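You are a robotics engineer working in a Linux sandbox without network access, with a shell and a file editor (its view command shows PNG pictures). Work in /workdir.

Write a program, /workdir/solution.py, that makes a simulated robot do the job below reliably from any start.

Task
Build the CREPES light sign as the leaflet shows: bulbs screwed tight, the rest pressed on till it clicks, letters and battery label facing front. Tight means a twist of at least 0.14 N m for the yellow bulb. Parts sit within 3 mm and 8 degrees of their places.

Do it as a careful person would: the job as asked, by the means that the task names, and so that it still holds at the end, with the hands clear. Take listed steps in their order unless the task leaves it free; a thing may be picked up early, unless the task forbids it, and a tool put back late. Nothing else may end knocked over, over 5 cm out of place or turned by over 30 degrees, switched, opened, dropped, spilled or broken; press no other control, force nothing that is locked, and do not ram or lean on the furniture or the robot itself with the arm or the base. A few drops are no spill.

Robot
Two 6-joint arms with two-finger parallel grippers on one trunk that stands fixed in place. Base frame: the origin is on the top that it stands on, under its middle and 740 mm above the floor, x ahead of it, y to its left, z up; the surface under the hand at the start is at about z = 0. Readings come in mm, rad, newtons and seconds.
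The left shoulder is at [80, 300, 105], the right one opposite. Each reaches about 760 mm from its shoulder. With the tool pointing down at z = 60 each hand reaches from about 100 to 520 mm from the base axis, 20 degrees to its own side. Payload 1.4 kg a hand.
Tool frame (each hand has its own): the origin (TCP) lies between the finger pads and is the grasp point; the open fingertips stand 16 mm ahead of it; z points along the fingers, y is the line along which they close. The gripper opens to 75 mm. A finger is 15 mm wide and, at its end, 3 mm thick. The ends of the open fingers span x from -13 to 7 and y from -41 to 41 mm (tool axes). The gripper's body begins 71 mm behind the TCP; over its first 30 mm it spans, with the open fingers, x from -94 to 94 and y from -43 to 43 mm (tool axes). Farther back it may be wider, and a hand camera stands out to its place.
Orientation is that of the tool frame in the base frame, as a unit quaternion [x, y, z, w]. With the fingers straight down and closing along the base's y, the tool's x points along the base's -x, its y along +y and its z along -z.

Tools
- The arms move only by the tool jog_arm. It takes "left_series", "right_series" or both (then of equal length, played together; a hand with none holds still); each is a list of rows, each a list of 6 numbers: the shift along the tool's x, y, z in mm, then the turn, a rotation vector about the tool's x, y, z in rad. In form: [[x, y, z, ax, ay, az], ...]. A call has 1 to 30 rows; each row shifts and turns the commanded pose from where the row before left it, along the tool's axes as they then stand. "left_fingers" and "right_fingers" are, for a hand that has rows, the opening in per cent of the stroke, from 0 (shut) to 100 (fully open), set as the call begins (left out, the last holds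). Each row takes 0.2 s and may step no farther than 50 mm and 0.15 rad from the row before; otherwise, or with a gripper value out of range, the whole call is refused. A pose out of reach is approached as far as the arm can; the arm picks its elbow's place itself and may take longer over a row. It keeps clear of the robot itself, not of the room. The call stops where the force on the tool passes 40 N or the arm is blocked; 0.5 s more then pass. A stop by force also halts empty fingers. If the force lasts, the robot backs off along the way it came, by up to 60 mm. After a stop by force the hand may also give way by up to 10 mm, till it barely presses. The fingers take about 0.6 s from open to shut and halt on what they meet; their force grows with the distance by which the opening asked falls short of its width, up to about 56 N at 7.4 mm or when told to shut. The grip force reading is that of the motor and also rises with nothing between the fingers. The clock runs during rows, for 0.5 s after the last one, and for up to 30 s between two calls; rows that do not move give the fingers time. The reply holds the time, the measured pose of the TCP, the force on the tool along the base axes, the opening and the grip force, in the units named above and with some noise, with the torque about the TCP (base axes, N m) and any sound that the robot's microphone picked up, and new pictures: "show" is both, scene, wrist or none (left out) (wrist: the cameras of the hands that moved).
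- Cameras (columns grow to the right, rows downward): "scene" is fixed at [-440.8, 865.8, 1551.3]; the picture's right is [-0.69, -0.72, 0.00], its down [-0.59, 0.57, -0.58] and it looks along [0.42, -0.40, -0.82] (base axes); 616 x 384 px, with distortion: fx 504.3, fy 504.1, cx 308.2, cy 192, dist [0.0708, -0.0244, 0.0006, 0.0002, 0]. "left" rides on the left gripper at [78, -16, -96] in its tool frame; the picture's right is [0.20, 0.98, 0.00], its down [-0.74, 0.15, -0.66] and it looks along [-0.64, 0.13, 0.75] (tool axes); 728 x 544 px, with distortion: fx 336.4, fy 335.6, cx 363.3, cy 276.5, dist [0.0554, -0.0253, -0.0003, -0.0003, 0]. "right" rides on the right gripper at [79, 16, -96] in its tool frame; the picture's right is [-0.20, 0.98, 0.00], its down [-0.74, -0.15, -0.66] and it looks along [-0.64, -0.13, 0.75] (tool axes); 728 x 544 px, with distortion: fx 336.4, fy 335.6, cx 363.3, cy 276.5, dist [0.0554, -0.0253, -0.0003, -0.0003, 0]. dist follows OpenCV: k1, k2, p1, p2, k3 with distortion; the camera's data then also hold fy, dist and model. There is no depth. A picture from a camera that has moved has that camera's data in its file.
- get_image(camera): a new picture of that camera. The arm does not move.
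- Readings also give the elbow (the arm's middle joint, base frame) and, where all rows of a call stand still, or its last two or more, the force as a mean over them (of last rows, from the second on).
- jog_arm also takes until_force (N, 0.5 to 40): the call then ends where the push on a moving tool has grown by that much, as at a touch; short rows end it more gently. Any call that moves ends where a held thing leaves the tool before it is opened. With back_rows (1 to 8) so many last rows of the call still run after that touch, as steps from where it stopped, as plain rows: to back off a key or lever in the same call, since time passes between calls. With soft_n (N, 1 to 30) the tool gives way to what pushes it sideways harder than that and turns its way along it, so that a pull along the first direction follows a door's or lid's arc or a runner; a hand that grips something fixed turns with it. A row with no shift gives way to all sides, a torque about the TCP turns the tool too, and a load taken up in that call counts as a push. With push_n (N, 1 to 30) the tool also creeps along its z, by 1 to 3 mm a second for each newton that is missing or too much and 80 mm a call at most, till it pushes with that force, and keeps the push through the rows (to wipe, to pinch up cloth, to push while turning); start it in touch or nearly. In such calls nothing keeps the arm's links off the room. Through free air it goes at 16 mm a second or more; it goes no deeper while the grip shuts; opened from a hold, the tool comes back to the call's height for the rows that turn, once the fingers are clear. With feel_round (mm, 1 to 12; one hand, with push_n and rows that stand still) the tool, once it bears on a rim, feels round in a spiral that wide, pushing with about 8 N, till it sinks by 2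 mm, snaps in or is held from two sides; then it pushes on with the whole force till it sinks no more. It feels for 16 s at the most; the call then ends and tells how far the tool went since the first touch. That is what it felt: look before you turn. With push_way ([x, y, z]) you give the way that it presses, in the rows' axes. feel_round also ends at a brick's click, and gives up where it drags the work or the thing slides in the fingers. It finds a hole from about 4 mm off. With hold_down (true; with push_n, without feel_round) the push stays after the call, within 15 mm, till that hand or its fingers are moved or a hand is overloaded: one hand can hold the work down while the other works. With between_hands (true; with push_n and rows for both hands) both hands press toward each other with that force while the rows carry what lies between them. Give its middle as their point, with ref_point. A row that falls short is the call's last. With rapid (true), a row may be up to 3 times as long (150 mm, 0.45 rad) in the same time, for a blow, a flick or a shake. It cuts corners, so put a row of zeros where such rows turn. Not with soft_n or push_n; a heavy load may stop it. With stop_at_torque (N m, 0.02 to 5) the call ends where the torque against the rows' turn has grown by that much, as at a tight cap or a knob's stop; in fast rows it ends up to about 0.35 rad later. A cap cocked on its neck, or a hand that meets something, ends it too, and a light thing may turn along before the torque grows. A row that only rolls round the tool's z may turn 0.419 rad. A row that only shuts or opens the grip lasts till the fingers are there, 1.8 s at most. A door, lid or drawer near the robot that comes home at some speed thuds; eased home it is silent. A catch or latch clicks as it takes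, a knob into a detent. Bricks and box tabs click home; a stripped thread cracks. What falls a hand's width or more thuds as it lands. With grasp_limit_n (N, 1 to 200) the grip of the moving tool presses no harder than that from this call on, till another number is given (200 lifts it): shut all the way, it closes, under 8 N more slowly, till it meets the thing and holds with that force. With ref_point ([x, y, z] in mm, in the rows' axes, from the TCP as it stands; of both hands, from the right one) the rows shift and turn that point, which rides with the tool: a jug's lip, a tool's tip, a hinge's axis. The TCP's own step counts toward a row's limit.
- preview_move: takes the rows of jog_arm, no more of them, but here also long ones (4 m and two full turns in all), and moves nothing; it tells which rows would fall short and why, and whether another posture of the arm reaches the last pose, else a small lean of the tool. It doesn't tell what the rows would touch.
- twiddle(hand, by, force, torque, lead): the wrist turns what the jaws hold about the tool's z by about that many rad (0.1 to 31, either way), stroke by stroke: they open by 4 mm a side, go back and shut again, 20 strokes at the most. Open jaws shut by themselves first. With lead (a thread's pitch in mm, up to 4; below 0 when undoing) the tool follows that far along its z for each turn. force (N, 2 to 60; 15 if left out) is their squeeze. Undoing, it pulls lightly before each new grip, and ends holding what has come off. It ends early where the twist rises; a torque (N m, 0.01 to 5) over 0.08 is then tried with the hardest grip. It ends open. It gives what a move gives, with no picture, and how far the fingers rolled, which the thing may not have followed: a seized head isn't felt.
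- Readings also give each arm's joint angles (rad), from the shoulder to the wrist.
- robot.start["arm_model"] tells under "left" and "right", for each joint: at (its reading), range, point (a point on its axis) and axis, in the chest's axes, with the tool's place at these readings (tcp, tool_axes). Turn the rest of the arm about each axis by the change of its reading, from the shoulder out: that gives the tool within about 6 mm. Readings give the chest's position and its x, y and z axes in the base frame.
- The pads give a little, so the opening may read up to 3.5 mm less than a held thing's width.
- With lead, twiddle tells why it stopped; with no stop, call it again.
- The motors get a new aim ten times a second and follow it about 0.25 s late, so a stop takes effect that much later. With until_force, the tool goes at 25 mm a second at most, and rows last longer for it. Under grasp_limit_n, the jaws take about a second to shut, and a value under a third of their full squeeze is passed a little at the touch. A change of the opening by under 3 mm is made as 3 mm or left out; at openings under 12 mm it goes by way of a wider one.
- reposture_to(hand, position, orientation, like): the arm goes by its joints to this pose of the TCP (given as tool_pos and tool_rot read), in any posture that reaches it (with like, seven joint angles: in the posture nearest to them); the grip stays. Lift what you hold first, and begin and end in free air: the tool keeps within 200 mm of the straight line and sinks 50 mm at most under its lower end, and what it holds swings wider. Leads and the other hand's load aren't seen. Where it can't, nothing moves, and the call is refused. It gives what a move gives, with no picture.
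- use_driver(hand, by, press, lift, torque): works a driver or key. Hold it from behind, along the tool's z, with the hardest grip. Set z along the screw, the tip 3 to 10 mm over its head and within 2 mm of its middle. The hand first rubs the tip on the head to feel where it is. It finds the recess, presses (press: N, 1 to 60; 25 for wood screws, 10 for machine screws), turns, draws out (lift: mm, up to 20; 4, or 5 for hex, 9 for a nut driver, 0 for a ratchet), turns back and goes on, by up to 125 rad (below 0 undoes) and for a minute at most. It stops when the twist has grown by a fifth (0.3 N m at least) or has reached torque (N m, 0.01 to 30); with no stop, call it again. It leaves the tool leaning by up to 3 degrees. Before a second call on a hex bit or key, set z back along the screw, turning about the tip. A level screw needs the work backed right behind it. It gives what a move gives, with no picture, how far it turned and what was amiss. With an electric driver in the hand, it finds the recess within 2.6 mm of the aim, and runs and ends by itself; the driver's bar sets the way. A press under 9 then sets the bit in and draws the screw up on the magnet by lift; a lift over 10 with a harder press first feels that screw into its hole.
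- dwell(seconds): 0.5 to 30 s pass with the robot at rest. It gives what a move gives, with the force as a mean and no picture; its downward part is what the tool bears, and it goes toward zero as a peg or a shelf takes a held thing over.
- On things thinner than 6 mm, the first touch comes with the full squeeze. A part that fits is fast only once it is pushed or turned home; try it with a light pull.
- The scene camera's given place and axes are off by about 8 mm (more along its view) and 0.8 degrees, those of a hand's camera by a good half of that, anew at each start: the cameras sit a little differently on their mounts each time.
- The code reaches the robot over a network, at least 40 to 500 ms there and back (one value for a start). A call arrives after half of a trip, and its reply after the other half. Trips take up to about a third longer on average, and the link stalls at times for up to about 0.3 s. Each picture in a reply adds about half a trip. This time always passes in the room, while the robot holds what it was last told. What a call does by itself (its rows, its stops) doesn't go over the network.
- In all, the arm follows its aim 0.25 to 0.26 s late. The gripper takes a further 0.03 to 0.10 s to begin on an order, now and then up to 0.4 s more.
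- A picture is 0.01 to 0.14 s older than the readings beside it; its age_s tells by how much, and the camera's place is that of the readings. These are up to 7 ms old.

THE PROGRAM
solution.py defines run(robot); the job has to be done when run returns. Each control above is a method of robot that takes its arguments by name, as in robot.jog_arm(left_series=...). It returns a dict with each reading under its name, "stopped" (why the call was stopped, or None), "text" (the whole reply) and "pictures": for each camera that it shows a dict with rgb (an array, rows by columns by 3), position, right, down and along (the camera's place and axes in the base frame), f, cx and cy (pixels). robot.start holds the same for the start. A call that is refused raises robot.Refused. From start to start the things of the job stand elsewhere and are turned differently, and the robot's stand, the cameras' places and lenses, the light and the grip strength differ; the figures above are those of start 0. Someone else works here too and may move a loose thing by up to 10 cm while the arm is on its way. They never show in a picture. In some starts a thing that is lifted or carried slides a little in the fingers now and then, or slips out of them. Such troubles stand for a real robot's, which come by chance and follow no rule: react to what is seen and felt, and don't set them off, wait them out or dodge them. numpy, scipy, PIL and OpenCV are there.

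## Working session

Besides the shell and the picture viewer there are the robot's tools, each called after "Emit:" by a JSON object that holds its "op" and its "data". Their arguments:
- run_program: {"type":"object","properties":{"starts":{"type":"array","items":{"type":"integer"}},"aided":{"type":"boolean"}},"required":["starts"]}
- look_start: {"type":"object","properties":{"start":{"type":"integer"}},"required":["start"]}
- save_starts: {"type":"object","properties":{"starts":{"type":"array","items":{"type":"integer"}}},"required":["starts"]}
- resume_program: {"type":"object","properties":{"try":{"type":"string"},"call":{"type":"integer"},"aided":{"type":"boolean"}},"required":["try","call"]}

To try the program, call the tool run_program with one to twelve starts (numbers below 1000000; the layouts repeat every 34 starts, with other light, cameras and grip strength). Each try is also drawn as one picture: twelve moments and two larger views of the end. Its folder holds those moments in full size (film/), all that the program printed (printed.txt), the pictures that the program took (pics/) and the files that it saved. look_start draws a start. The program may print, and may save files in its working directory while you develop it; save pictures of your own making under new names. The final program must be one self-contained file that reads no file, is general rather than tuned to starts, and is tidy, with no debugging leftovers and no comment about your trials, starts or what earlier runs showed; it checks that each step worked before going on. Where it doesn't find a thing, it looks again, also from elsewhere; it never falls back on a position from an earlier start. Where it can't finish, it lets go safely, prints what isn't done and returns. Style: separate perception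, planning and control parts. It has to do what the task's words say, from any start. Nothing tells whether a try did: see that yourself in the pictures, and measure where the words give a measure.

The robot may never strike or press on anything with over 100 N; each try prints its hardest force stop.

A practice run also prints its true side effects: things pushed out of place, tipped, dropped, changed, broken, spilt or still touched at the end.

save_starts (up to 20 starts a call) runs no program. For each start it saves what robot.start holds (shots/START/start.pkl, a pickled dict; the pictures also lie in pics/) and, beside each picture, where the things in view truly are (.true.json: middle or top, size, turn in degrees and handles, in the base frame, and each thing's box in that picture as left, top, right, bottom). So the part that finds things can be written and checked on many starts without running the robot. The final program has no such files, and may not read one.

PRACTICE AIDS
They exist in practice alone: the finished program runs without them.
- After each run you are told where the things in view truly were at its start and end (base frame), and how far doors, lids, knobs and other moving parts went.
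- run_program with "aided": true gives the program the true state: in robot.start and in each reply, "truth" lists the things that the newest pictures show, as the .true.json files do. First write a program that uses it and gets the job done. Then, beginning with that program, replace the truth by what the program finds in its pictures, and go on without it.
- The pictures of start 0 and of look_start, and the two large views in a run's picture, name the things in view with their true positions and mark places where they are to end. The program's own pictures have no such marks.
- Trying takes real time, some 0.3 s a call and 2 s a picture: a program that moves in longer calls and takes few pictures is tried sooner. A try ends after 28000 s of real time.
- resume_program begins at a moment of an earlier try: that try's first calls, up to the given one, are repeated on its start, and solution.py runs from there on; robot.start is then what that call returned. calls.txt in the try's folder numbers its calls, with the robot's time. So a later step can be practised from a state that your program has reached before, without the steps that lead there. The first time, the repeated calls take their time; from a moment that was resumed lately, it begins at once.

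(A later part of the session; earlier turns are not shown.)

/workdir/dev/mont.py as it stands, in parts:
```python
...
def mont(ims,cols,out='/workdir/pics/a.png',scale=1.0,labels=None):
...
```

```bash
cd /workdir; for f in t2 t3 t4 t6 t7 shape ex kin ba0; do echo "#### $f"; cat dev/$f.py; done; cat solution.py
```

```text
#### t2
from shape import *
def pin(x,y,r,b,t,c,m): return Lathe([(0,b),(r,b),(r,t-c),(r-c,t),(0,t)],m,shift(x,y,0))
def base_model(g):
    g=type('g',(),g)
    S=[box(-210,210,-g.d,g.d,0,g.h1,BLUE,g.bev),box(-210,210,g.ys,g.d,g.h1-4,g.h2,BLUE,g.bev)]
    S+=[Lathe([(g.ri,g.h1),(g.ro,g.h1),(g.ro,g.sh),(g.rc,g.sh),(g.ri,g.sh-1.5)],BLACK,shift(k*g.sp,g.sy,0)) for k in(-1.5,-.5,.5,1.5)]
    S+=[rod(k*g.sp,g.sy,g.gr,g.h1-1,g.gh,BRASS) for k in(-1.5,-.5,.5,1.5)]
    S+=[Prism([rectangle(g.bx-g.bw,g.bx+g.bw,g.sy-g.bd,g.sy+g.bd),rectangle(g.bx-g.bwi,g.bx+g.bwi,g.sy-g.bdi,g.sy+g.bdi)[::-1]],g.h1,g.bh,BLACK,0.3)]
    S+=[rod(g.kx,g.sy,g.cr,g.h1,g.ch,STEEL),pin(g.kx,g.sy,g.kr,g.ch,g.kh,1,STEEL)]
    S+=[pin((k-2.5)*g.pp+s*g.pd/2,g.py,g.pr,g.h2,g.ph,1,BRASS) for k in range(6) for s in(-1,1)]
    return Model(S,4.0)
G=dict(d=75,h1=32,h2=62,ys=15,bev=1.5,sp=72,sy=-40,ro=18.5,ri=13.5,rc=15,sh=50,bx=179,bw=24.3,bd=18.3,bwi=20.4,bdi=14.3,bh=54,kx=-175,cr=7,ch=34,kr=3,kh=47,pp=62,pd=26,py=45,pr=2.6,ph=73,gr=4,gh=32.5)
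if __name__=='__main__':
  out=pickle.load(open('dev/fits13.pkl','rb'))
  for hand in HANDS:
    obs=[]
    for h,p,r,f in out:
        if h!=hand or f.support<0.5: continue
        P=Picture(p);P.hidden[330:]=1;obs.append([P,f.seen_from])
    obs=obs[:17]
    G2=refine_shape(base_model,G,[k for k in G if k not in('sp','ph','bev')],obs,iters=5,intr=True)
#### t3
from u import *
from t2 import base_model,G
from scipy.optimize import least_squares
G.update(h1=30.5,gh=31,sh=49.4,bh=52.6,kh=46,ch=33.5,kx=-175.3,d=74.9,cr=6.8,kr=2.9,pr=2.65,rc=15.1)
M=base_model(G)
out=pickle.load(open('dev/fits13.pkl','rb'));B=pose(turn(2,-np.pi/2),[412,0,0])
def grav(hand,q):
    T,pts,ax=arm_chain(hand,q)
    ms=[((pts[1]+pts[2])/2,1.3),((pts[2]+pts[3])/2,1.0),(pts[3],0.4),(pts[4],0.4),(carry(T,[-44,0,-90]),0.8)]
    start=[0,0,1,3,4,4]
    return np.array([sum(np.cross(p-pts[j],[0,0,-9.81e-3*m])@ax[j] for p,m in ms[start[j]:]) for j in range(6)])
for hand in HANDS:
    O=[]
    for h,p,r,f in out:
        if h!=hand: continue
        P=Picture(p);P.hidden[330:]=1
        f=fit_model(M,P,f.seen_from,spread_of(10,5),[12,8,4,2,1.5])
        if f.support>0.55: O.append((q6(r,h),tool(r,h),P.given,f))
    O=O[:18]
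    X=inverse(O[0][1])@O[0][2]; print(hand,len(O),'mount spread',np.std([deg(to_step(inverse(X)@inverse(o[1])@o[2])) for o in O],0))
    for name,use in [('offsets',0),('+sag',1),('+gain',2)]:
        def res(x):
            r=[]
            for q,T,C,f in O:
                dq=x[:6]+(use>0)*x[12:18]*grav(hand,q)+(use>1)*x[18:24]*(q-[0,.5,1.3,1,1.57,0])
                Cp=arm_pose(hand,q+dq)@inverse(arm_pose(hand,q))@C@from_step(x[6:12])
                e=deg(to_step(inverse(Cp)@B@inverse(f.seen_from))); r.append(e/[1,1,1,.3,.3,.3])
            return np.r_[np.ravel(r),x[:6]/.1,x[6:9]/6,x[9:12]/.012,x[12:18]/.05,x[18:]/.05]
        s=least_squares(res,np.zeros(24),x_scale='jac')
        e=s.fun[:6*len(O)].reshape(-1,6)*[1,1,1,.3,.3,.3]
        print(name,'rms',e.std(0),'\n  off deg',s.x[:6]*57.3,'mount',deg(s.x[6:12]),'\n  sag deg/Nm',s.x[12:18]*57.3,'gain%',s.x[18:]*100)
    print('fit sd',np.median([deg(np.sqrt(np.diag(np.linalg.inv(o[3].information)))) for o in O],0))
    print(np.c_[e,[o[0] for o in O]])
#### t4
from shape import *
import sol
class Sorted(Hull):
    def edges(s,sp):
        r=Hull.edges(s,sp); return r[np.lexsort(np.round(r[:,:3].T@np.eye(len(r))*0+r[:,:3].T/1.0+0.37,0))] if False else r
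def sections(g):
    return [(g['z0'],g['f0'],g['b0'],0,g['t0'],g['t0']),(g['z1'],g['f1'],g['b1'],0,g['t1'],2.5),(g['z2'],g['f2'],g['b2'],g['i2'],g['t2'],8),(g['z3'],g['f2']+.5,g['b3'],g['i2']+.5,g['t3'],12)]
class Loft:
    def __init__(s,secs,side,gap):
        s.rings=np.array([[(f,side*(gap/2+i),z),(f,side*(gap/2+t),z),(b,side*(gap/2+tb),z),(b,side*(gap/2+i),z)] for z,f,b,i,t,tb in secs],float)
        s.hulls=[Hull(s.rings[k:k+2].reshape(-1,3),BLACK) for k in range(len(secs)-1)]
        s.material=BLACK;s.frame=np.eye(4);s.low=s.rings.min((0,1));s.high=s.rings.max((0,1));s.side=side
    def holds(s,p): return np.any([h.holds(p) for h in s.hulls],0)
    def edges(s,sp):
        rows=[];R=s.rings
        def nrm(k,j):
            a,b,c=R[k,j],R[k,(j+1)%4],R[k+1,j]; n=unit(np.cross(b-a,c-a)); return n*np.sign(n@(a-R[k].mean(0)))
        for k,n in enumerate([10,22,5]):
            for j in range(4):
                a,b=R[k,j],R[k+1,j]; rows.append(edge_rows(a+np.outer((np.arange(n)+.5)/n,b-a),nrm(k,j),nrm(k,(j-1)%4),0))
        for j,n in enumerate([3,6,3,6]):
            a,b=R[0,j],R[0,(j+1)%4]; rows.append(edge_rows(a+np.outer((np.arange(n)+.5)/n,b-a),nrm(0,j),UP,0))
        return np.vstack(rows)
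def fm(g,gap=75):
    m=Model([Loft(sections(g),s,gap) for s in(-1,1)],2.0); m.sharp[:]=False; return m
G=dict(z0=16,f0=7,b0=-7.5,t0=2.5,z1=-1,f1=7.5,b1=-20,t1=5.5,z2=-45,f2=9,b2=-55,i2=1,t2=20,z3=-58,b3=-68,t3=22)
if __name__=='__main__':
    obs=[];M=fm(G)
    for s in range(34):
        d=pickle.load(open(f'shots/{s}/start.pkl','rb'))
        for h in HANDS:
            P=Picture(d['pictures'][h]);P.hidden[440:]=1;g=inverse(P.given)@tool(d,h)
            sp=spread_of(4,.5,inverse(g)[:3,3]);f=fit_model(M,P,g,sp,[16,10,6,3]);obs.append([P,f.seen_from,(g,sp)])
    for reach in (6,3,1.5): G=refine_shape(fm,G,[k for k in G if k not in('z3',)],obs,iters=3,reach=reach,sig=3)
    E=np.array([deg(to_step(inverse(o[1])@o[2][0]@inverse(pose(position=-inverse(o[2][0])[:3,3])))) -np.r_[inverse(o[2][0])[:3,3],0,0,0] for o in obs])
    for k in(0,1):print(E[k::2].mean(0),E[k::2].std(0))
    M=fm(G);mont([draw(obs[k][0],[(M,obs[k][1])],crop=(0,170,728,480),gamma=.5) for k in(0,1,26,27)],2);print({k:round(v,1) for k,v in G.items()})
    pickle.dump(G,open('dev/finger.pkl','wb'))
#### t6
from shape import *
def arc(x,z,rx,rz,a0,a1,n):
    a=np.radians(np.linspace(a0,a1,n)); return np.c_[x+rx*np.cos(a),z+rz*np.sin(a)]
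def stroke(path,w):
    t=unit(np.gradient(path,axis=0,edge_order=2)); n=t[:,::-1]*[1,-1]*w/2
    return np.vstack([path+n,(path-n)[::-1]])
def loops(k,g):
    g=type('g',(),g);w=g.w;L=-g.hw;R=g.hw;T=g.top;Bo=g.hf
    if k=='e':
        m=g.em
        return [[(L,Bo),(R,Bo),(R,g.eb),(L+w,g.eb),(L+w,m-w/2),(g.ex,m-w/2),(g.ex,m+w/2),(L+w,m+w/2),(L+w,T-w),(R,T-w),(R,T),(L,T)]]
    if k in'pr':
        r=g.pr;cx=g.px-r;cz=T-r
        hole=np.vstack([[(L+w,T-w)],arc(cx,cz,r-w,r-w,90,-90,9),[(L+w,cz-r+w)]])
        if k=='p': return [np.vstack([[(L,Bo),(L+w,Bo),(L+w,cz-r)],arc(cx,cz,r,r,-90,90,13),[(L,T)]]),hole]
        return [np.vstack([[(L,Bo),(L+w,Bo),(L+w,cz-r),(g.l0,cz-r),(g.l1,Bo),(g.l2,Bo)],arc(cx,cz,r,r,g.la,90,12),[(L,T)]]),hole]
    if k=='c':
        r=g.cr;return [stroke(np.vstack([arc(g.cx,T-w/2-r,r,r,g.ca*5,180,10),arc(g.cx,g.cz,r,r,180,360-g.ca*5,10)]),w)]
    if k=='s':
        up=arc(0,T-w/2-g.sz,g.sx,g.sz,g.sa*5,g.sb*5,15); lo=arc(0,g.sl,g.sx,g.sz,g.sb*5-180,g.sa*5-180,15)
        return [stroke(np.vstack([up,lo]),w)]
def lm(k): return lambda g: Model([box(-g['fw'],g['fw'],-g['fd'],g['fd'],0,g['hf'],BLACK,0.6),Prism(loops(k,g),-g['t'],g['t'],RED,0.0,pose(turn(0,np.pi/2)))],2.5)
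G=dict(w=11.5,hw=22,top=87,hf=16,t=10,fw=25,fd=15,em=51,eb=26.5,ex=15,pr=21,px=22,l0=-4,l1=10,l2=23,la=-70,cr=16.3,cx=0,cz=36.5,ca=7,sx=16,sz=15.5,sl=36,sa=7,sb=48)
if __name__=='__main__':
    O=pickle.load(open('dev/letters.pkl','rb'));ims=[];res={}
    for k,free in dict(e='w hw hf t fd em eb ex',p='w hw hf t fd pr px',r='w hw hf t fd pr px l0 l1 l2 la',c='w hf t fd cr cx cz ca',s='w hf t fd sx sz sl sa sb').items():
        M=lm(k)(G);obs=[]
        for p,T,g in O[k]:
            P=Picture(p);P.hidden[300:]=1
            ys,xs=np.nonzero(P.looks[:290,250:480,RED]>.5);best=None
            for dx,dz in product((-14,0,14),repeat=2):
                f=fit_model(M,P,g,spread_of([12,5,12],3,M.middle),[16,10,6,3,2],start=g@shift(dx,0,dz))
                if best is None or f.support>best.support:best=f
            print(k,round(best.support,2),end='; ')
            if best.support>.45: obs.append([P,best.seen_from,(g,spread_of([12,5,12],3,M.middle))])
        print(); G2=refine_shape(lm(k),G,free.split(),obs,iters=2,reach=3,verbose=False);G2=refine_shape(lm(k),G2,free.split(),obs,iters=2,reach=1.5)
        M=lm(k)(G2);res[k]=G2
        for o in obs[:2]:
            c=o[0].project(carry(o[1],M.middle)).astype(int); ims.append(draw(o[0],[(M,o[1])],zoom=1.3,crop=(c[0]-110,c[1]-110,c[0]+110,c[1]+110)))
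    mont(ims,5)
#### t7
from shape import *
import t6
from t6 import arc
def bulb(g):
    g=type('g',(),g)
    glass=np.vstack([[(0,g.zt),(g.rn,g.zt),(g.rm,g.zm)],arc(0,66-g.r,g.r,g.rz if hasattr(g,'rz') else g.r,g.a*5,90,13)]);glass[-1,0]=0
    return Model([Lathe([(0,0),(g.r0,0),(g.rt,g.z1),(g.rt,g.zt),(0,g.zt)],STEEL),Lathe(glass,YELLOW)],2.0)
G=dict(r=19.5,zt=19,rn=13,rm=14,zm=29,a=-8,r0=5,rt=13,z1=5.5)
obs=[];M=bulb(G);ims=[]
for run,idx in [('006_start10',None),('006_start32',None)]:
    for h,p,r in shots(f'runs/{run}/log.pkl'):
        if 36<r['right_finger_gap']<39:
            P=Picture(p);T=tool(r,'right')@pose(turn(1,np.pi))@shift(0,0,-46)
            g=inverse(P.camera)@T;best=None
            for dx,dz in product((-15,0,15),repeat=2):
                f=fit_model(M,P,g,spread_of(15,[4,4,.1],M.middle),[20,14,10,6,3,2],start=g@shift(dx,0,dz))
                if best is None or f.support>best.support:best=f
            print(h,best.support); obs.append([P,best.seen_from,(g,spread_of(15,[4,4,.1],M.middle))])
obs=[o for k,o in enumerate(obs) if k not in(0,3)]
G=refine_shape(bulb,G,'zt rn rm zm a r0 rt z1'.split(),obs,iters=3,reach=2.5);M=bulb(G)
for o in obs:
    c=o[0].project(carry(o[1],M.middle)).astype(int); ims.append(draw(o[0],[(M,o[1])],zoom=2,crop=(c[0]-80,c[1]-85,c[0]+80,c[1]+85)))
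mont(ims,4)
O=pickle.load(open('dev/letters.pkl','rb'));G=dict(t6.G);G.update(w=12,hw=23,hf=17,em=52,eb=29,ex=16,cr=17.5,cx=.5,cz=40,ca=8.5,sx=17,sz=14.5,sl=37.5,sa=6.7,sb=48.7)
for k,free in dict(e='w hw ex',c='cr cx ca',s='sx sz sl sa sb').items():
    M=t6.lm(k)(G);obs=[]
    for p,T,g in O[k]:
        P=Picture(p);P.hidden[300:]=1;sp=spread_of([12,5,12],3,M.middle)
        best=max((fit_model(M,P,g,sp,[16,10,6,3,2],start=g@shift(dx,0,dz)) for dx,dz in product((-14,0,14),repeat=2)),key=lambda f:f.support)
        print(round(best.support,2),end=' ')
        if best.support>.6: obs.append([P,best.seen_from,(g,sp)])
    refine_shape(t6.lm(k),G,free.split(),obs,iters=3,reach=2)
#### shape
from u import *
def refine_shape(make,G,free,obs,iters=4,reach=2.0,sig=1.5,intr=False,verbose=True,blockers=None):
    """obs: list of [Picture, seen_from, prior(guess,spread) or None]"""
    G=dict(G);G0=dict(G);n=len(free)+(3 if intr else 0)
    for it in range(iters):
        M=make(G);D=[]
        for k in free:
            for e in (0.01,-0.01):
                M2=make({**G,k:G[k]+e})
                if len(M2.points)==len(M.points): break
            else: print('topology',k); M2=M
            D.append(((M2.points-M.points)/e,(M2.radius-M.radius)/e))
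        H=np.eye(n)/sig**2;b=np.zeros(n);b[:len(free)]=np.array([G0[k]-G[k] for k in free])/sig**2;rs=[];sup=[]
        for o in obs:
            P,T=o[0],o[1]; g,sp=o[2] if len(o)>2 else (T,spread_of(5,3))
            f=fit_model(M,P,g,sp,[reach*1.5,reach],start=T);T=o[1]=f.seen_from;sup.append(f.support)
            c=Contour(M,T,P)
            if len(c.points)<8: continue
            seen,px,nm=c.in_picture(T,P);off,st=c.match(P,px,nm,reach)
            w=st/(1+(off/(0.5*reach))**2)*np.where(c.rim,1,.5)*4
            J=edge_jacobian(c.points,seen,nm,T[:3,:3],P);out=unit(c.points-M.points[c.index]+1e-6*c.across)
            K=np.array([np.sum(J[:,:3]*(d[c.index]+dr[c.index]*out),1) for d,dr in D]).T.reshape(len(J),-1)
            if intr: K=np.c_[K,np.sum((px-P.centre)*nm,1)/336,nm]
            A=J.T@(w[:,None]*J)+np.linalg.inv(sp);C=J.T@(w[:,None]*K);Ai=np.linalg.inv(A)
            gp=J.T@(w*off)-np.linalg.inv(sp)@to_step(inverse(g)@T)
            H+=K.T@(w[:,None]*K)-C.T@Ai@C;b+=K.T@(w*off)-C.T@Ai@gp;rs+=list(off[st>.3])
        d=np.linalg.solve(H,b);sd=np.sqrt(np.diag(np.linalg.inv(H)))
        for k,v in zip(free,d):G[k]+=v
        if intr:
            for o in obs: o[0].focal*=1+d[-3]/336;o[0].centre+=d[-2:]
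        if verbose: print(it,'mad',np.median(np.abs(rs)).round(3),'support',np.mean(sup).round(2),np.min(sup).round(2),*((obs[0][0].focal,obs[0][0].centre) if intr else ()))
    if verbose: print(' '.join(f'{k}={G[k]:.2f}({s:.2f})' for k,s in zip(free,sd)))
    return G
#### ex
import pickle,sys
from kin import *
np.set_printoptions(precision=3,suppress=True,linewidth=170)
def camT(h):
    p,r,d,a=CAM[h]; return pose(Rot.from_matrix(np.array([r,d,a],float).T).as_matrix(),p)
def view(h,target,dist,elev,azim,rolls=(0,),up=0.3):
    """camera at dist from the target; azim = direction it looks along (deg); target shown `up` rad above the picture centre"""
    e,a=np.radians(elev),np.radians(azim)
    z=np.array([np.cos(e)*np.cos(a),np.cos(e)*np.sin(a),-np.sin(e)])
    x=np.array([-np.sin(a),np.cos(a),0]); y=np.cross(z,x)
    best=None
    for r in rolls:
        R=np.array([x,y,z]).T@rz(np.radians(r))@rx(-up)
        T=pose(R,np.array(target)-dist*z)@inv(camT(h))
        m=margin(ik(h,T))
        if best is None or m>best[0]: best=(m,T,r)
    return best
class Rec:
    def __init__(s,robot): s.r=robot; s.log=[('start',{},robot.start)]; s.last=robot.start
    def __call__(s,name,**kw):
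        out=getattr(s.r,name)(**kw); s.log.append((name,kw,out))
        if 'left_tool_pos' in out: s.last=out
        return out
    def save(s): pickle.dump(s.log,open('log.pkl','wb'))
    def go(s,h,T):
        q=ik(h,T); 
        return s('reposture_to',hand=h,position=T[:3,3].tolist(),orientation=Rot.from_matrix(T[:3,:3]).as_quat().tolist(),like=[q[0],q[1],0.0,*q[2:]])
def rows_to(A,Bt,step=25,turn=0.12):
    from scipy.spatial.transform import Slerp
    rv=Rot.from_matrix(A[:3,:3].T@Bt[:3,:3]).as_rotvec();d=Bt[:3,3]-A[:3,3]
    n=max(1,int(np.ceil(max(np.linalg.norm(d)/step,np.linalg.norm(rv)/turn))));rows=[]
    for i in range(n):
        Rk=A[:3,:3]@Rot.from_rotvec(rv*i/n).as_matrix(); rows.append([*(Rk.T@d/n),*(rv/n)])
    return np.array(rows).tolist()
#### kin
import numpy as np
from scipy.spatial.transform import Rotation as Rot
SIDE={'left':1.0,'right':-1.0}
L1,L2,BEND,L3=264.0,252.2,0.2402,74.0
TCP_OFF=np.array([44.0,0,166.2])
LO=np.array([-2.583,-1.536,0.035,-1.536,0.035,-2.059]); HI=np.array([3.019,2.059,3.054,1.536,3.107,2.059])
def rx(a): c,s=np.cos(a),np.sin(a); return np.array([[1,0,0],[0,c,-s],[0,s,c]])
def ry(a): c,s=np.cos(a),np.sin(a); return np.array([[c,0,s],[0,1,0],[-s,0,c]])
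def rz(a): c,s=np.cos(a),np.sin(a); return np.array([[c,-s,0],[s,c,0],[0,0,1]])
def pose(R,p):
    T=np.eye(4);T[:3,:3]=R;T[:3,3]=p;return T
def inv(T): return pose(T[:3,:3].T,-T[:3,:3].T@T[:3,3])
def fk(hand,q):
    s=SIDE[hand]
    R1=rz(-s*q[0]); p=np.array([60,300*s,105.])+R1@[20,0,0]
    e=p+R1@ry(q[1])@[0,0,L1]
    w4=e+R1@ry(q[1]+q[2]-BEND)@[0,0,L2]
    R4=R1@ry(q[1]+q[2]+q[3])
    w=w4+R4@[0,0,L3]
    R=R4@rx(-s*(q[4]-np.pi/2))@rz(-s*q[5])
    return pose(R,w+R@TCP_OFF),(p,e,w4,w)
def wrap(a): return (a+np.pi)%(2*np.pi)-np.pi
def ik(hand,T):
    s=SIDE[hand];R=T[:3,:3];w=T[:3,3]-R@TCP_OFF-[60,300*s,105.]
    a1=np.arctan2(w[1],w[0]); M=rz(-a1)@R
    a5=-np.arcsin(np.clip(M[1,2],-1,1)); pitch=np.arctan2(M[0,2],M[2,2])%(2*np.pi)
    a6=np.arctan2(M[1,0],M[1,1])
    r=np.hypot(w[0],w[1])-20-L3*np.sin(pitch); h=w[2]-L3*np.cos(pitch)
    c=(r*r+h*h-L1*L1-L2*L2)/(2*L1*L2)
    if abs(c)>1: return None
    b=np.arccos(c); q2=np.arctan2(r,h)-np.arctan2(L2*np.sin(b),L1+L2*c); q3=b+BEND
    return np.array([-s*a1,q2,q3,wrap(pitch-q2-q3),np.pi/2-s*a5,-s*a6])
def margin(q): return -9 if q is None else min((q-LO).min(),(HI-q).min())
def q6(r,h): q=r[h+'_joint angles']; return np.array(q[:2]+q[3:])
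def tool(r,h): return pose(Rot.from_quat(r[h+'_tool_rot']).as_matrix(),r[h+'_tool_pos'])
CAM={'left':([78,-16,-96],[0.20,0.98,0],[-0.74,0.15,-0.66],[-0.64,0.13,0.75]),'right':([79,16,-96],[-0.20,0.98,0],[-0.74,-0.15,-0.66],[-0.64,-0.13,0.75])}
def campose(p): return pose(Rot.from_matrix(np.array([p['right'],p['down'],p['along']]).T).as_matrix(),p['position'])
#### ba0
import sys,json; sys.path.insert(0,'/workdir/dev')
from ex import *
import cv2
from scipy.optimize import least_squares
D='runs/004_start13/pics/'
P0=dict(h1=30,h2=60,ys=15,s0=-105,sp=70,sy=-35,sh=50,kx=-175,ky=-35,kh=45,pp=60,pd=25,py=45,bx=175,by=-35,bw=25,bd=20,bh=50)
def pts(p):
    g=type('g',(),p)
    peg=lambda i:((((i-1)//2)-2.5)*g.pp+(-.5 if i%2 else .5)*g.pd,g.py,73)
    gold=lambda i:(g.s0+g.sp*(i-1),g.sy,g.h1+1); rim=lambda i:(g.s0+g.sp*(i-1),g.sy,g.sh)
    fr=lambda a,b:(g.bx+a*g.bw,g.by+b*g.bd,g.bh)
    return {'003_left':[((-210,-75,g.h1),(546,5)),((-210,g.ys,g.h1),(487,196)),((-210,g.ys,g.h2),(495,232)),((-210,75,g.h2),(484,293)),(gold(1),(305,102)),(gold(2),(155,102)),(rim(1),(300,117)),((g.kx,g.ky,g.h1+1),(446,103)),((g.kx,g.ky,g.kh),(450,116)),(peg(1),(418,278)),(peg(2),(376,278)),(peg(3),(316,278)),(peg(4),(273,278)),(peg(7),(110,279)),(peg(8),(65,279))],
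    '014_left':[((-210,75,g.h2),(585,37)),((-210,g.ys,g.h2),(445,12)),((g.kx,g.ky,g.h1+1),(295,46)),((g.kx,g.ky,g.kh),(294,63)),(peg(1),(475,138)),(peg(2),(453,179)),(peg(3),(430,222)),(peg(4),(418,247)),((210,-75,g.h1),(269,336)),((210,75,g.h2),(375,359)),((210,g.ys,g.h2),(336,358)),(rim(1),(295,178)),(rim(2),(294,244)),(rim(3),(294,287)),(rim(4),(294,319))],
    '022_right':[((210,-75,g.h1),(213,21)),((210,g.ys,g.h1),(258,205)),((210,g.ys,g.h2),(245,241)),(gold(4),(441,121)),(gold(3),(593,127)),(rim(4),(446,136)),(peg(12),(319,292)),(peg(11),(362,294)),(peg(10),(425,297)),(fr(1,-1),(222,81)),(fr(-1,-1),(344,88)),(fr(-1,1),(341,172)),(fr(1,1),(242,168))],
    '033_right':[((210,-75,g.h1),(309,74)),((210,g.ys,g.h1),(290,249)),((210,g.ys,g.h2),(286,276)),((210,75,g.h2),(280,353)),(gold(4),(493,193)),(peg(12),(348,342)),(peg(11),(393,350)),(peg(10),(454,361)),(fr(1,-1),(312,125)),(fr(-1,-1),(419,148)),(fr(-1,1),(405,224)),(fr(1,1),(303,206))]}
names=list(pts(P0)); J={n:json.load(open(D+n+'.json')) for n in names}
B=pose(rz(-np.pi/2),[412,0,0])
def res(x):
    p=dict(zip(P0,x[:len(P0)]));r=[]
    for i,(n,l) in enumerate(pts(p).items()):
        d=x[len(P0)+6*i:][:6];j=J[n]
        C=campose(j)@pose(Rot.from_rotvec(d[3:]).as_matrix(),d[:3]); M=inv(C)@B
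        X=np.array([a for a,b in l])@M[:3,:3].T+M[:3,3]
        u=cv2.projectPoints(X,np.zeros(3),np.zeros(3),np.array([[j['f'],0,j['cx']],[0,j['fy'],j['cy']],[0,0,1]]),np.array(j['dist'],float))[0][:,0]
        r+=list((u-[b for a,b in l]).ravel())
    return np.array(r)
s=least_squares(res,np.r_[list(P0.values()),np.zeros(24)],loss='soft_l1',x_scale='jac')
print({k:round(float(v),1) for k,v in zip(P0,s.x)});print(np.abs(s.fun).mean(),np.abs(s.fun).max())
d=s.x[len(P0):].reshape(-1,6);d[:,3:]*=57.3;print(d)
import sys,time; sys.path.insert(0,'/workdir/dev')
from ex import *
def run(robot):
    R=Rec(robot); t0=time.time(); print(time.ctime())
    tr=robot.start['truth']; get=lambda n:[t for t in tr if n in t['name']]
    cmd={}
    def go(h,T): cmd[h]=T; return R.go(h,T)
    def line(h,T,**kw):
        o=R('jog_arm',**{h+'_series':rows_to(cmd[h],T,kw.pop('step',25))},**kw); cmd[h]=T
        print('line',T[:3,3],o[h+'_tool_pos'],o[h+'_wrist_force'],o['stopped']); return o
    def grip(h,g,**kw):
        o=R('jog_arm',**{h+'_series':[[0]*6],h+'_fingers':g},**kw); print('grip',o[h+'_finger_gap'],o[h+'_finger_force'])
    def shot(h,t,d,e,az,up=0.3,zmin=60):
        c=[view(h,t,d,e,a,up=up) for a in az]; m,T,r=max(c,key=lambda v:v[0])
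        if m<0.02 or T[2,3]<zmin: print('skip',t,e,m,T[2,3]);return
        try: go(h,T)
        except robot.Refused as x: print(x); return
        R('dwell',seconds=0.5); R('get_image',camera=h)
    home=lambda h:go(h,pose(ry(np.pi),[330,300*SIDE[h],160]))
    try:
        for t in get('letter'):
            shot('left',t['centre'],175,72,range(-90,120,15),up=0.4)
            shot('left',t['centre'],175,45,range(-90,120,15))
        home('left')
        b=get('battery')[0]; h='right'
        for a in (90,-90): shot(h,b['centre'],190,48,[b['yaw']+a+d for d in (-45,-20,0,20,45)])
        shot(h,get('knob')[0]['centre'],160,55,range(-60,60,15))
        u=min(get('yellow'),key=lambda t:t['centre'][0])['centre']
        G=pose(ry(np.pi),[u[0],u[1],50]); U=pose(G[:3,:3],G[:3,3]+[0,0,80])
        go(h,U); line(h,G,step=15); grip(h,0,grasp_limit_n=15,show='wrist'); line(h,U,show='wrist')
        go(h,pose(ry(np.pi),[300,-200,160])); shot('left',[300,-200,150],200,5,[-70,-60],up=0.45);home('left')
        go(h,U); line(h,G,step=10,until_force=12); grip(h,100); line(h,U)
        y=(np.radians(b['yaw']+90)+np.pi/2)%np.pi-np.pi/2
        G=pose(rz(y)@ry(np.pi),[*b['centre'][:2],22]); U=pose(G[:3,:3],G[:3,3]+[0,0,110])
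        go(h,U); line(h,G,step=15); grip(h,0,grasp_limit_n=30,show='wrist'); line(h,U,show='wrist')
        go(h,pose(rz(1.2)@ry(2.0),[300,-120,220])); shot('left',[300,-120,220],200,0,[-70,-60],up=0.45);home('left')
        go(h,U); line(h,G,step=10,until_force=12); grip(h,100); line(h,U)
        s=get('sign base')[0]; B=pose(rz(np.radians(s['yaw'])),[*s['centre'][:2],0])
        grip(h,0); G=pose(ry(np.pi),(B@[0,-100,25,1])[:3]); U=pose(G[:3,:3],G[:3,3]+[0,0,110]); go(h,U); line(h,G)
        for k in range(1,6):
            o=line(h,pose(G[:3,:3],(B@[0,-100+k*20,25,1])[:3]),step=5)
            if o['stopped']: break
        line(h,G); home(h)
    finally: R.save(); print(time.ctime(),time.time()-t0)
```

View /workdir/start0/pics/000_scene.png

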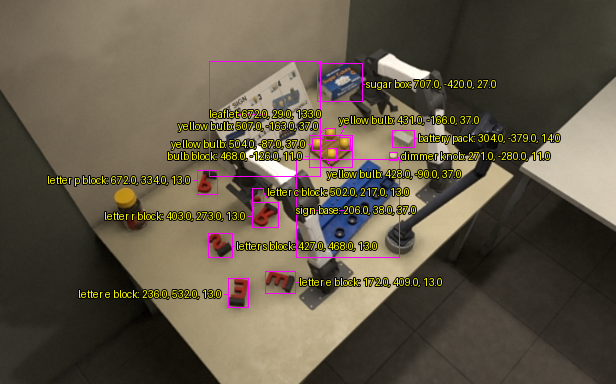

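```bash
cd /workdir; cat > dev/lay.py <<'EOF'
import json,glob,pickle,numpy as np
def layout(s):
    T={}
    for f in sorted(glob.glob(f'/workdir/shots/{s}/pics/*.true.json')):
        j=json.load(open(f)); j=j if isinstance(j,list) else j.get('things',j)
        for t in j:
            c=t.get('centre') or t.get('middle') or t.get('top')
            T[(t['name'],round(c[0]),round(c[1]))]=t
    return list(T.values())
if __name__=='__main__':
    print(layout(0)[:3])
    for s in range(34):
        L=layout(s); g=lambda n:[t for t in L if n in t['name']]
        f=lambda t:'(%d,%d,%d)'%(t['centre'][0],t['centre'][1],t.get('yaw',0))
        print(s,'B',*map(f,g('sign base')),'bl',*map(f,g('bulb block')),'k',*map(f,g('knob')),'bat',*map(f,g('battery')),*[t['name'][7]+f(t) for t in g('letter')])
EOF
python3 dev/lay.py
```

```text
[{'name': 'sign base', 'centre': [206.0, 38.0, 37.0], 'size': [420.0, 150.0, 73.0], 'yaw': -84.0, 'tilt': 0, 'foot_top_z': [0.0, 73.0], 'box': [296, 159, 399, 257]}, {'name': 'yellow bulb', 'centre': [428.0, -90.0, 37.0], 'size': [39.0, 39.0, 66.0], 'yaw': -88.0, 'tilt': 0, 'foot_top_z': [4.0, 70.0], 'box': [327, 148, 336, 160]}, {'name': 'yellow bulb', 'centre': [504.0, -87.0, 37.0], 'size': [39.0, 39.0, 66.0], 'yaw': -88.0, 'tilt': 0, 'foot_top_z': [4.0, 70.0], 'box': [312, 138, 323, 150]}]
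0 B (206,38,-84) bl (468,-126,-88) k (271,-280,136) bat (304,-379,-81) c(502,217,-159) r(403,273,-168) e(172,409,118) p(672,334,-146) e(236,532,40) s(427,468,88)
1 B (473,-41,-84) bl (504,-345,-86) k (627,-308,133) bat (312,-462,-2) c(174,379,117) r(313,222,44) e(443,463,-141) p(573,266,-5) e(691,345,-27) s(260,21,-41)
2 B (369,277,-37) bl (328,-264,-130) k (88,65,-123) bat (185,-23,-63) c(447,444,102) r(618,340,92) e(716,263,62) p(592,102,120) e(803,356,146) s(593,546,96)
3 B (370,-95,-139) bl (468,-377,-89) k (504,-515,-27) bat (685,-337,-11) c(590,386,160) r(399,214,108) e(514,216,-18) p(587,211,-65) e(271,237,-133) s(493,363,-12)
4 B (412,-150,-90) bl (373,-457,-103) k (568,-603,-24) bat (543,-169,-112) c(430,344,-8) r(302,325,-59) e(347,182,-85) p(543,313,13) e(237,-13,110) s(200,149,18)
5 B (387,-21,-88) bl (471,-316,-91) k (264,-197,10) bat (342,-417,-12) c(357,432,77) r(456,394,172) e(489,272,-174) p(670,409,31) e(215,93,-91) s(402,268,40)
6 B (366,-89,5) bl (430,-294,-108) k (374,-412,-174) bat (585,-398,-52) c(427,269,59) r(350,95,143) e(435,116,8) p(547,108,166) e(571,271,-171) s(425,405,27)
7 B (331,15,-171) bl (546,-266,-115) k (360,-179,-165) bat (269,-349,23) c(421,393,60) r(521,223,28) e(540,409,80) p(640,429,4) e(318,460,-14) s(354,197,-78)
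8 B (353,65,-89) bl (526,-234,-80) k (298,-298,-129) bat (161,31,2) c(465,443,-23) r(496,221,-135) e(106,450,-125) p(298,486,-67) e(573,409,81) s(364,362,89)
9 B (305,99,-180) bl (443,-248,-67) k (476,-121,-126) bat (229,-104,63) c(211,490,-54) r(577,38,-1) e(203,360,56) p(495,541,61) e(344,387,20) s(445,321,-162)
10 B (322,-9,-43) bl (469,-295,-101) k (504,-422,40) bat (317,-302,-166) c(334,420,100) r(454,479,-6) e(599,338,-91) p(213,265,-106) e(386,324,-66) s(213,536,21)
11 B (400,77,-91) bl (484,-255,-125) k (216,-236,-97) bat (242,-124,-19) c(637,363,-153) r(311,495,-39) e(449,371,-9) p(544,273,104) e(282,375,4) s(171,400,42)
12 B (320,65,89) bl (494,-334,-78) k (323,-210,156) bat (220,-215,32) c(247,366,151) r(629,348,20) e(471,429,-118) p(632,492,-100) e(339,522,147) s(451,513,-145)
13 B (412,0,-90) bl (434,-332,-103) k (433,-470,-72) bat (561,-120,-5) c(548,410,-108) r(476,276,-144) e(206,420,-28) p(295,247,167) e(258,320,-96) s(257,51,-119)
14 B (412,50,-90) bl (489,-330,-71) k (637,-270,137) bat (263,-211,-36) c(450,500,119) r(552,27,175) e(287,381,88) p(209,308,89) e(234,72,-68) s(664,367,96)
15 B (236,-20,59) bl (549,-321,-106) k (482,-448,-149) bat (342,-337,-1) c(269,287,172) r(237,474,-15) e(490,442,106) p(569,273,-68) e(481,346,-61) s(493,174,73)
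16 B (467,17,-99) bl (488,-309,-64) k (297,16,-115) bat (393,-444,-100) c(501,326,22) r(200,87,-150) e(390,470,10) p(614,335,93) e(245,258,37) s(369,335,-14)
17 B (330,-149,-173) bl (436,-340,-77) k (601,-321,37) bat (221,-368,-40) c(246,305,130) r(493,411,88) e(649,279,-147) p(540,215,-85) e(491,48,-169) s(283,202,97)
18 B (323,-23,172) bl (468,-423,-109) k (435,-287,-71) bat (237,-186,-99) c(527,420,-171) r(270,337,-133) e(408,312,150) p(571,231,-49) e(271,173,-36) s(417,151,147)
19 B (194,22,-89) bl (391,-217,-123) k (597,-128,149) bat (439,118,145) c(306,470,-155) r(548,252,129) e(457,474,-166) p(134,483,133) e(496,586,-176) s(392,609,-13)
20 B (339,36,-27) bl (458,-253,-58) k (296,-222,-157) bat (200,-194,-79) c(337,443,-135) r(259,452,143) e(432,312,-94) p(530,562,-131) e(244,287,54) s(572,414,49)
21 B (316,57,165) bl (395,-436,-73) k (387,-243,-103) bat (529,-130,-103) c(471,273,1) r(350,445,-173) e(701,294,15) p(567,426,45) e(332,274,-142) s(451,404,3)
22 B (362,50,-90) bl (398,-272,-75) k (639,-301,-46) bat (189,38,151) c(473,398,-142) r(680,303,128) e(240,532,59) p(566,307,1) e(261,388,72) s(490,6,-68)
23 B (320,-67,19) bl (497,-300,-92) k (304,-273,-50) bat (601,-400,5) c(507,158,-152) r(648,334,95) e(255,332,10) p(257,165,162) e(397,263,-131) s(421,484,-146)
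24 B (424,158,-91) bl (422,-329,-104) k (562,-90,-167) bat (659,-290,-43) c(567,523,82) r(259,94,80) e(304,423,103) p(210,189,-10) e(360,579,35) s(479,457,132)
25 B (286,6,127) bl (468,-334,-57) k (269,-358,-76) bat (549,7,-19) c(483,312,74) r(522,465,68) e(723,362,-94) p(430,583,-173) e(350,304,-133) s(261,299,49)
26 B (308,75,0) bl (359,-272,-57) k (484,-344,26) bat (202,-81,116) c(579,456,86) r(164,359,170) e(331,276,150) p(391,318,-178) e(394,452,179) s(494,208,-78)
27 B (406,58,-93) bl (460,-268,-84) k (288,-339,-144) bat (257,-3,-133) c(336,570,-148) r(167,369,99) e(606,379,136) p(473,402,107) e(366,462,-174) s(248,183,166)
28 B (412,150,-90) bl (446,-180,-86) k (568,-7,-158) bat (238,-211,-1) c(137,486,-87) r(547,246,-167) e(385,469,85) p(209,126,-61) e(426,608,60) s(582,445,-58)
29 B (362,0,-90) bl (502,-323,-90) k (301,-349,-160) bat (167,15,-28) c(507,315,-122) r(511,155,12) e(417,494,130) p(169,137,61) e(354,299,-136) s(243,514,153)
30 B (376,52,-87) bl (377,-312,-85) k (238,-190,-9) bat (569,-250,34) c(410,328,-83) r(197,59,65) e(382,474,54) p(148,487,-39) e(518,285,-158) s(214,196,-31)
31 B (298,-1,27) bl (495,-312,-66) k (340,-402,171) bat (651,-258,139) c(509,463,-23) r(422,241,-22) e(602,326,-41) p(238,303,28) e(316,408,-105) s(186,207,91)
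32 B (303,21,-23) bl (357,-229,-81) k (170,-247,45) bat (505,-260,-173) c(456,261,-40) r(318,225,82) e(343,357,140) p(530,399,-29) e(285,395,78) s(314,513,93)
33 B (257,-71,-75) bl (561,-363,-110) k (396,-373,100) bat (195,-354,71) c(610,429,73) r(613,302,-127) e(484,318,179) p(332,425,178) e(241,240,-36) s(499,72,-67)
```

```bash
cd /workdir; python3 -c "
import pickle;print({k:round(float(v),1) for k,v in pickle.load(open('dev/finger.pkl','rb')).items()})
d=pickle.load(open('shots/0/start.pkl','rb'));print(d.keys());print({k:v for k,v in d['pictures']['left'].items() if k!='rgb'});print(d['left_tool_rot'],d['left_joint angles'])
L=pickle.load(open('runs/006_start10/log.pkl','rb'))
for n,kw,o in L[-22:-19]: print(n,{k:v for k,v in o.items() if k not in('pictures','truth')})
"; cat dev/mont.py; cd runs/006_start10/pics; python3 - <<'EOF'
import sys; sys.path.insert(0,'/workdir/dev')
from mont import mont
import cv2,glob
ims=[cv2.imread(glob.glob(f'{k:03d}_*.png')[0]) for k in (41,45,48,70)]
mont(ims,2)
EOF
```

```text
{'z0': 16.2, 'f0': 6.7, 'b0': -5.5, 't0': 2.8, 'z1': -12.2, 'f1': 8.3, 'b1': -26.6, 't1': 6.6, 'z2': -54.6, 'f2': 9.4, 'b2': -65.8, 'i2': 3.0, 't2': 23.2, 'z3': -58.0, 'b3': -68.0, 't3': 22.8}
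dict_keys(['stopped', 'text', 'time', 'left_tool_pos', 'left_tool_rot', 'left_wrist_force', 'left_torque', 'left_finger_gap', 'left_finger_force', 'left_joint angles', 'left_elbow', 'right_tool_pos', 'right_tool_rot', 'right_wrist_force', 'right_torque', 'right_finger_gap', 'right_finger_force', 'right_joint angles', 'right_elbow', 'chest position', 'chest axes', 'pictures', 'arm_model'])
{'position': array([319.7, 282.3, 228.8]), 'right': array([-0.2079,  0.9781, -0.0049]), 'down': array([0.7411, 0.1608, 0.6518]), 'along': array([ 0.6384,  0.1319, -0.7583]), 'f': 336.4, 'cx': 363.3, 'cy': 276.5, 'fy': 335.6, 'dist': array([ 0.0554, -0.0253, -0.0003, -0.0003,  0.    ]), 'model': 'radial', 'age_s': 0.042}
[-0.003, 1.0, -0.003, -0.003] [0.003, 0.435, 0.0, 1.267, 1.445, 1.566, 0.009]
jog_arm {'stopped': None, 'text': "time: 73.6\nleft_tool_pos: [330.9, 301.2, 159.9]\nleft_tool_rot: [0.002, 1.0, 0.0, 0.001]\nleft_wrist_force: [0.1, -0.2, -0.6]\nleft_torque: [0.0, -0.02, -0.01]\nleft_finger_gap: 74.9\nleft_finger_force: 0.1\nleft_joint angles: [-0.003, 0.171, 0.0, 1.501, 1.468, 1.571, -0.007]\nleft_elbow: [125.1, 300.0, 364.9]\nright_tool_pos: [317.4, -301.9, 22.4]\nright_tool_rot: [0.616, 0.788, 0.001, 0.0]\nright_wrist_force: [0.2, 0.9, 0.5]\nright_torque: [-0.04, 0.02, 0.0]\nright_finger_gap: 74.6\nright_finger_force: 0.0\nright_joint angles: [-0.164, 0.084, 0.0, 2.157, 0.899, 1.569, 1.161]\nright_elbow: [102.1, -307.1, 368.1]\nright joints allow a turn about the tool's z of: [0.873, -3.491]\nchest position: [-0.1, -0.0, 104.8]\nchest axes: [[1.0, 0.0, 0.0], [0.0, 1.0, 0.0], [0.0, 0.0, 1.0]]", 'time': 73.6, 'left_tool_pos': [330.9, 301.2, 159.9], 'left_tool_rot': [0.002, 1.0, 0.0, 0.001], 'left_wrist_force': [0.1, -0.2, -0.6], 'left_torque': [0.0, -0.02, -0.01], 'left_finger_gap':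 74.9, 'left_finger_force': 0.1, 'left_joint angles': [-0.003, 0.171, 0.0, 1.501, 1.468, 1.571, -0.007], 'left_elbow': [125.1, 300.0, 364.9], 'right_tool_pos': [317.4, -301.9, 22.4], 'right_tool_rot': [0.616, 0.788, 0.001, 0.0], 'right_wrist_force': [0.2, 0.9, 0.5], 'right_torque': [-0.04, 0.02, 0.0], 'right_finger_gap': 74.6, 'right_finger_force': 0.0, 'right_joint angles': [-0.164, 0.084, 0.0, 2.157, 0.899, 1.569, 1.161], 'right_elbow': [102.1, -307.1, 368.1], "right joints allow a turn about the tool's z of": [0.873, -3.491], 'chest position': [-0.1, -0.0, 104.8], 'chest axes': [[1.0, 0.0, 0.0], [0.0, 1.0, 0.0], [0.0, 0.0, 1.0]]}
jog_arm {'stopped': None, 'text': "time: 76.0\nleft_tool_pos: [330.9, 301.2, 159.8]\nleft_tool_rot: [0.002, 1.0, 0.0, 0.001]\nleft_wrist_force: [-0.3, -0.5, -0.1]\nleft_mean force: [-0.38, 0.15, 0.07]\nleft_torque: [0.02, -0.02, -0.02]\nleft_finger_gap: 74.9\nleft_finger_force: 0.0\nleft_joint angles: [-0.003, 0.171, 0.0, 1.501, 1.468, 1.571, -0.007]\nleft_elbow: [125.1, 300.0, 364.9]\nright_tool_pos: [316.8, -301.7, 22.1]\nright_tool_rot: [0.615, 0.788, 0.001, -0.001]\nright_wrist_force: [0.2, -0.7, 0.1]\nright_mean force: [-0.06, -0.03, 0.27]\nright_torque: [0.01, -0.05, 0.02]\nright_finger_gap: 40.3\nright_finger_force: 26.2\nright_joint angles: [-0.166, 0.084, 0.0, 2.159, 0.899, 1.569, 1.161]\nright_elbow: [102.1, -307.1, 368.1]\nright joints allow a turn about the tool's z of: [0.873, -3.491]\nchest position: [-0.1, -0.0, 104.8]\nchest axes: [[1.0, 0.0, 0.0], [0.0, 1.0, 0.0], [0.0, 0.0, 1.0]]", 'time': 76.0, 'left_tool_pos': [330.9, 301.2, 159.8], 'left_tool_rot': [0.002, 1.0, 0.0, 0.001], 'left_wrist_force': [-0.3, -0.5, -0.1], 'left_mean force': [-0.38, 0.15, 0.07], 'left_torque': [0.02, -0.02, -0.02], 'left_finger_gap': 74.9, 'left_finger_force':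 0.0, 'left_joint angles': [-0.003, 0.171, 0.0, 1.501, 1.468, 1.571, -0.007], 'left_elbow': [125.1, 300.0, 364.9], 'right_tool_pos': [316.8, -301.7, 22.1], 'right_tool_rot': [0.615, 0.788, 0.001, -0.001], 'right_wrist_force': [0.2, -0.7, 0.1], 'right_mean force': [-0.06, -0.03, 0.27], 'right_torque': [0.01, -0.05, 0.02], 'right_finger_gap': 40.3, 'right_finger_force': 26.2, 'right_joint angles': [-0.166, 0.084, 0.0, 2.159, 0.899, 1.569, 1.161], 'right_elbow': [102.1, -307.1, 368.1], "right joints allow a turn about the tool's z of": [0.873, -3.491], 'chest position': [-0.1, -0.0, 104.8], 'chest axes': [[1.0, 0.0, 0.0], [0.0, 1.0, 0.0], [0.0, 0.0, 1.0]]}
jog_arm {'stopped': None, 'text': "time: 78.0\nleft_tool_pos: [330.9, 301.2, 159.8]\nleft_tool_rot: [0.002, 1.0, 0.0, 0.001]\nleft_wrist_force: [-0.5, 0.4, -0.1]\nleft_torque: [0.01, -0.03, 0.0]\nleft_finger_gap: 74.9\nleft_finger_force: 0.1\nleft_joint angles: [-0.003, 0.171, 0.0, 1.501, 1.468, 1.571, -0.007]\nleft_elbow: [125.1, 300.0, 364.9]\nright_tool_pos: [318.0, -301.7, 128.5]\nright_tool_rot: [0.616, 0.788, 0.001, 0.0]\nright_wrist_force: [-1.0, -0.2, -2.1]\nright_torque: [-0.01, -0.02, -0.01]\nright_finger_gap: 40.3\nright_finger_force: 26.2\nright_joint angles: [-0.164, 0.0, 0.0, 1.813, 1.328, 1.569, 1.161]\nright_elbow: [80.0, -302.9, 368.9]\nright joints allow a turn about the tool's z of: [0.873, -3.491]\nchest position: [-0.1, -0.0, 104.8]\nchest axes: [[1.0, 0.0, 0.0], [0.0, 1.0, 0.0], [0.0, 0.0, 1.0]]", 'time': 78.0, 'left_tool_pos': [330.9, 301.2, 159.8], 'left_tool_rot': [0.002, 1.0, 0.0, 0.001], 'left_wrist_force': [-0.5, 0.4, -0.1], 'left_torque': [0.01, -0.03, 0.0], 'left_finger_gap': 74.9, 'left_finger_force': 0.1, 'left_joint angles': [-0.003, 0.171, 0.0, 1.501, 1.468, 1.571, -0.007], 'left_elbow':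 [125.1, 300.0, 364.9], 'right_tool_pos': [318.0, -301.7, 128.5], 'right_tool_rot': [0.616, 0.788, 0.001, 0.0], 'right_wrist_force': [-1.0, -0.2, -2.1], 'right_torque': [-0.01, -0.02, -0.01], 'right_finger_gap': 40.3, 'right_finger_force': 26.2, 'right_joint angles': [-0.164, 0.0, 0.0, 1.813, 1.328, 1.569, 1.161], 'right_elbow': [80.0, -302.9, 368.9], "right joints allow a turn about the tool's z of": [0.873, -3.491], 'chest position': [-0.1, -0.0, 104.8], 'chest axes': [[1.0, 0.0, 0.0], [0.0, 1.0, 0.0], [0.0, 0.0, 1.0]]}
import cv2,numpy as np,sys
def mont(ims,cols,out='/workdir/pics/a.png',scale=1.0,labels=None):
    o=[]
    for i,m in enumerate(ims):
        if isinstance(m,str): lab=m.split('/')[-1]; m=cv2.imread(m)
        else: lab=labels[i] if labels else ''
        if scale!=1: m=cv2.resize(m,None,fx=scale,fy=scale,interpolation=cv2.INTER_AREA if scale<1 else cv2.INTER_CUBIC)
        m=np.ascontiguousarray(m); cv2.putText(m,str(lab),(3,12),0,0.45,(0,255,255),1); o.append(m)
    H=max(m.shape[0] for m in o);W=max(m.shape[1] for m in o)
    o=[cv2.copyMakeBorder(m,0,H-m.shape[0],0,W-m.shape[1],0) for m in o]
    while len(o)%cols:o.append(o[0]*0)
    cv2.imwrite(out,np.vstack([np.hstack(o[i:i+cols]) for i in range(0,len(o),cols)]))
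if __name__=='__main__':
    mont(sys.argv[3:],int(sys.argv[1]),scale=float(sys.argv[2]))
```

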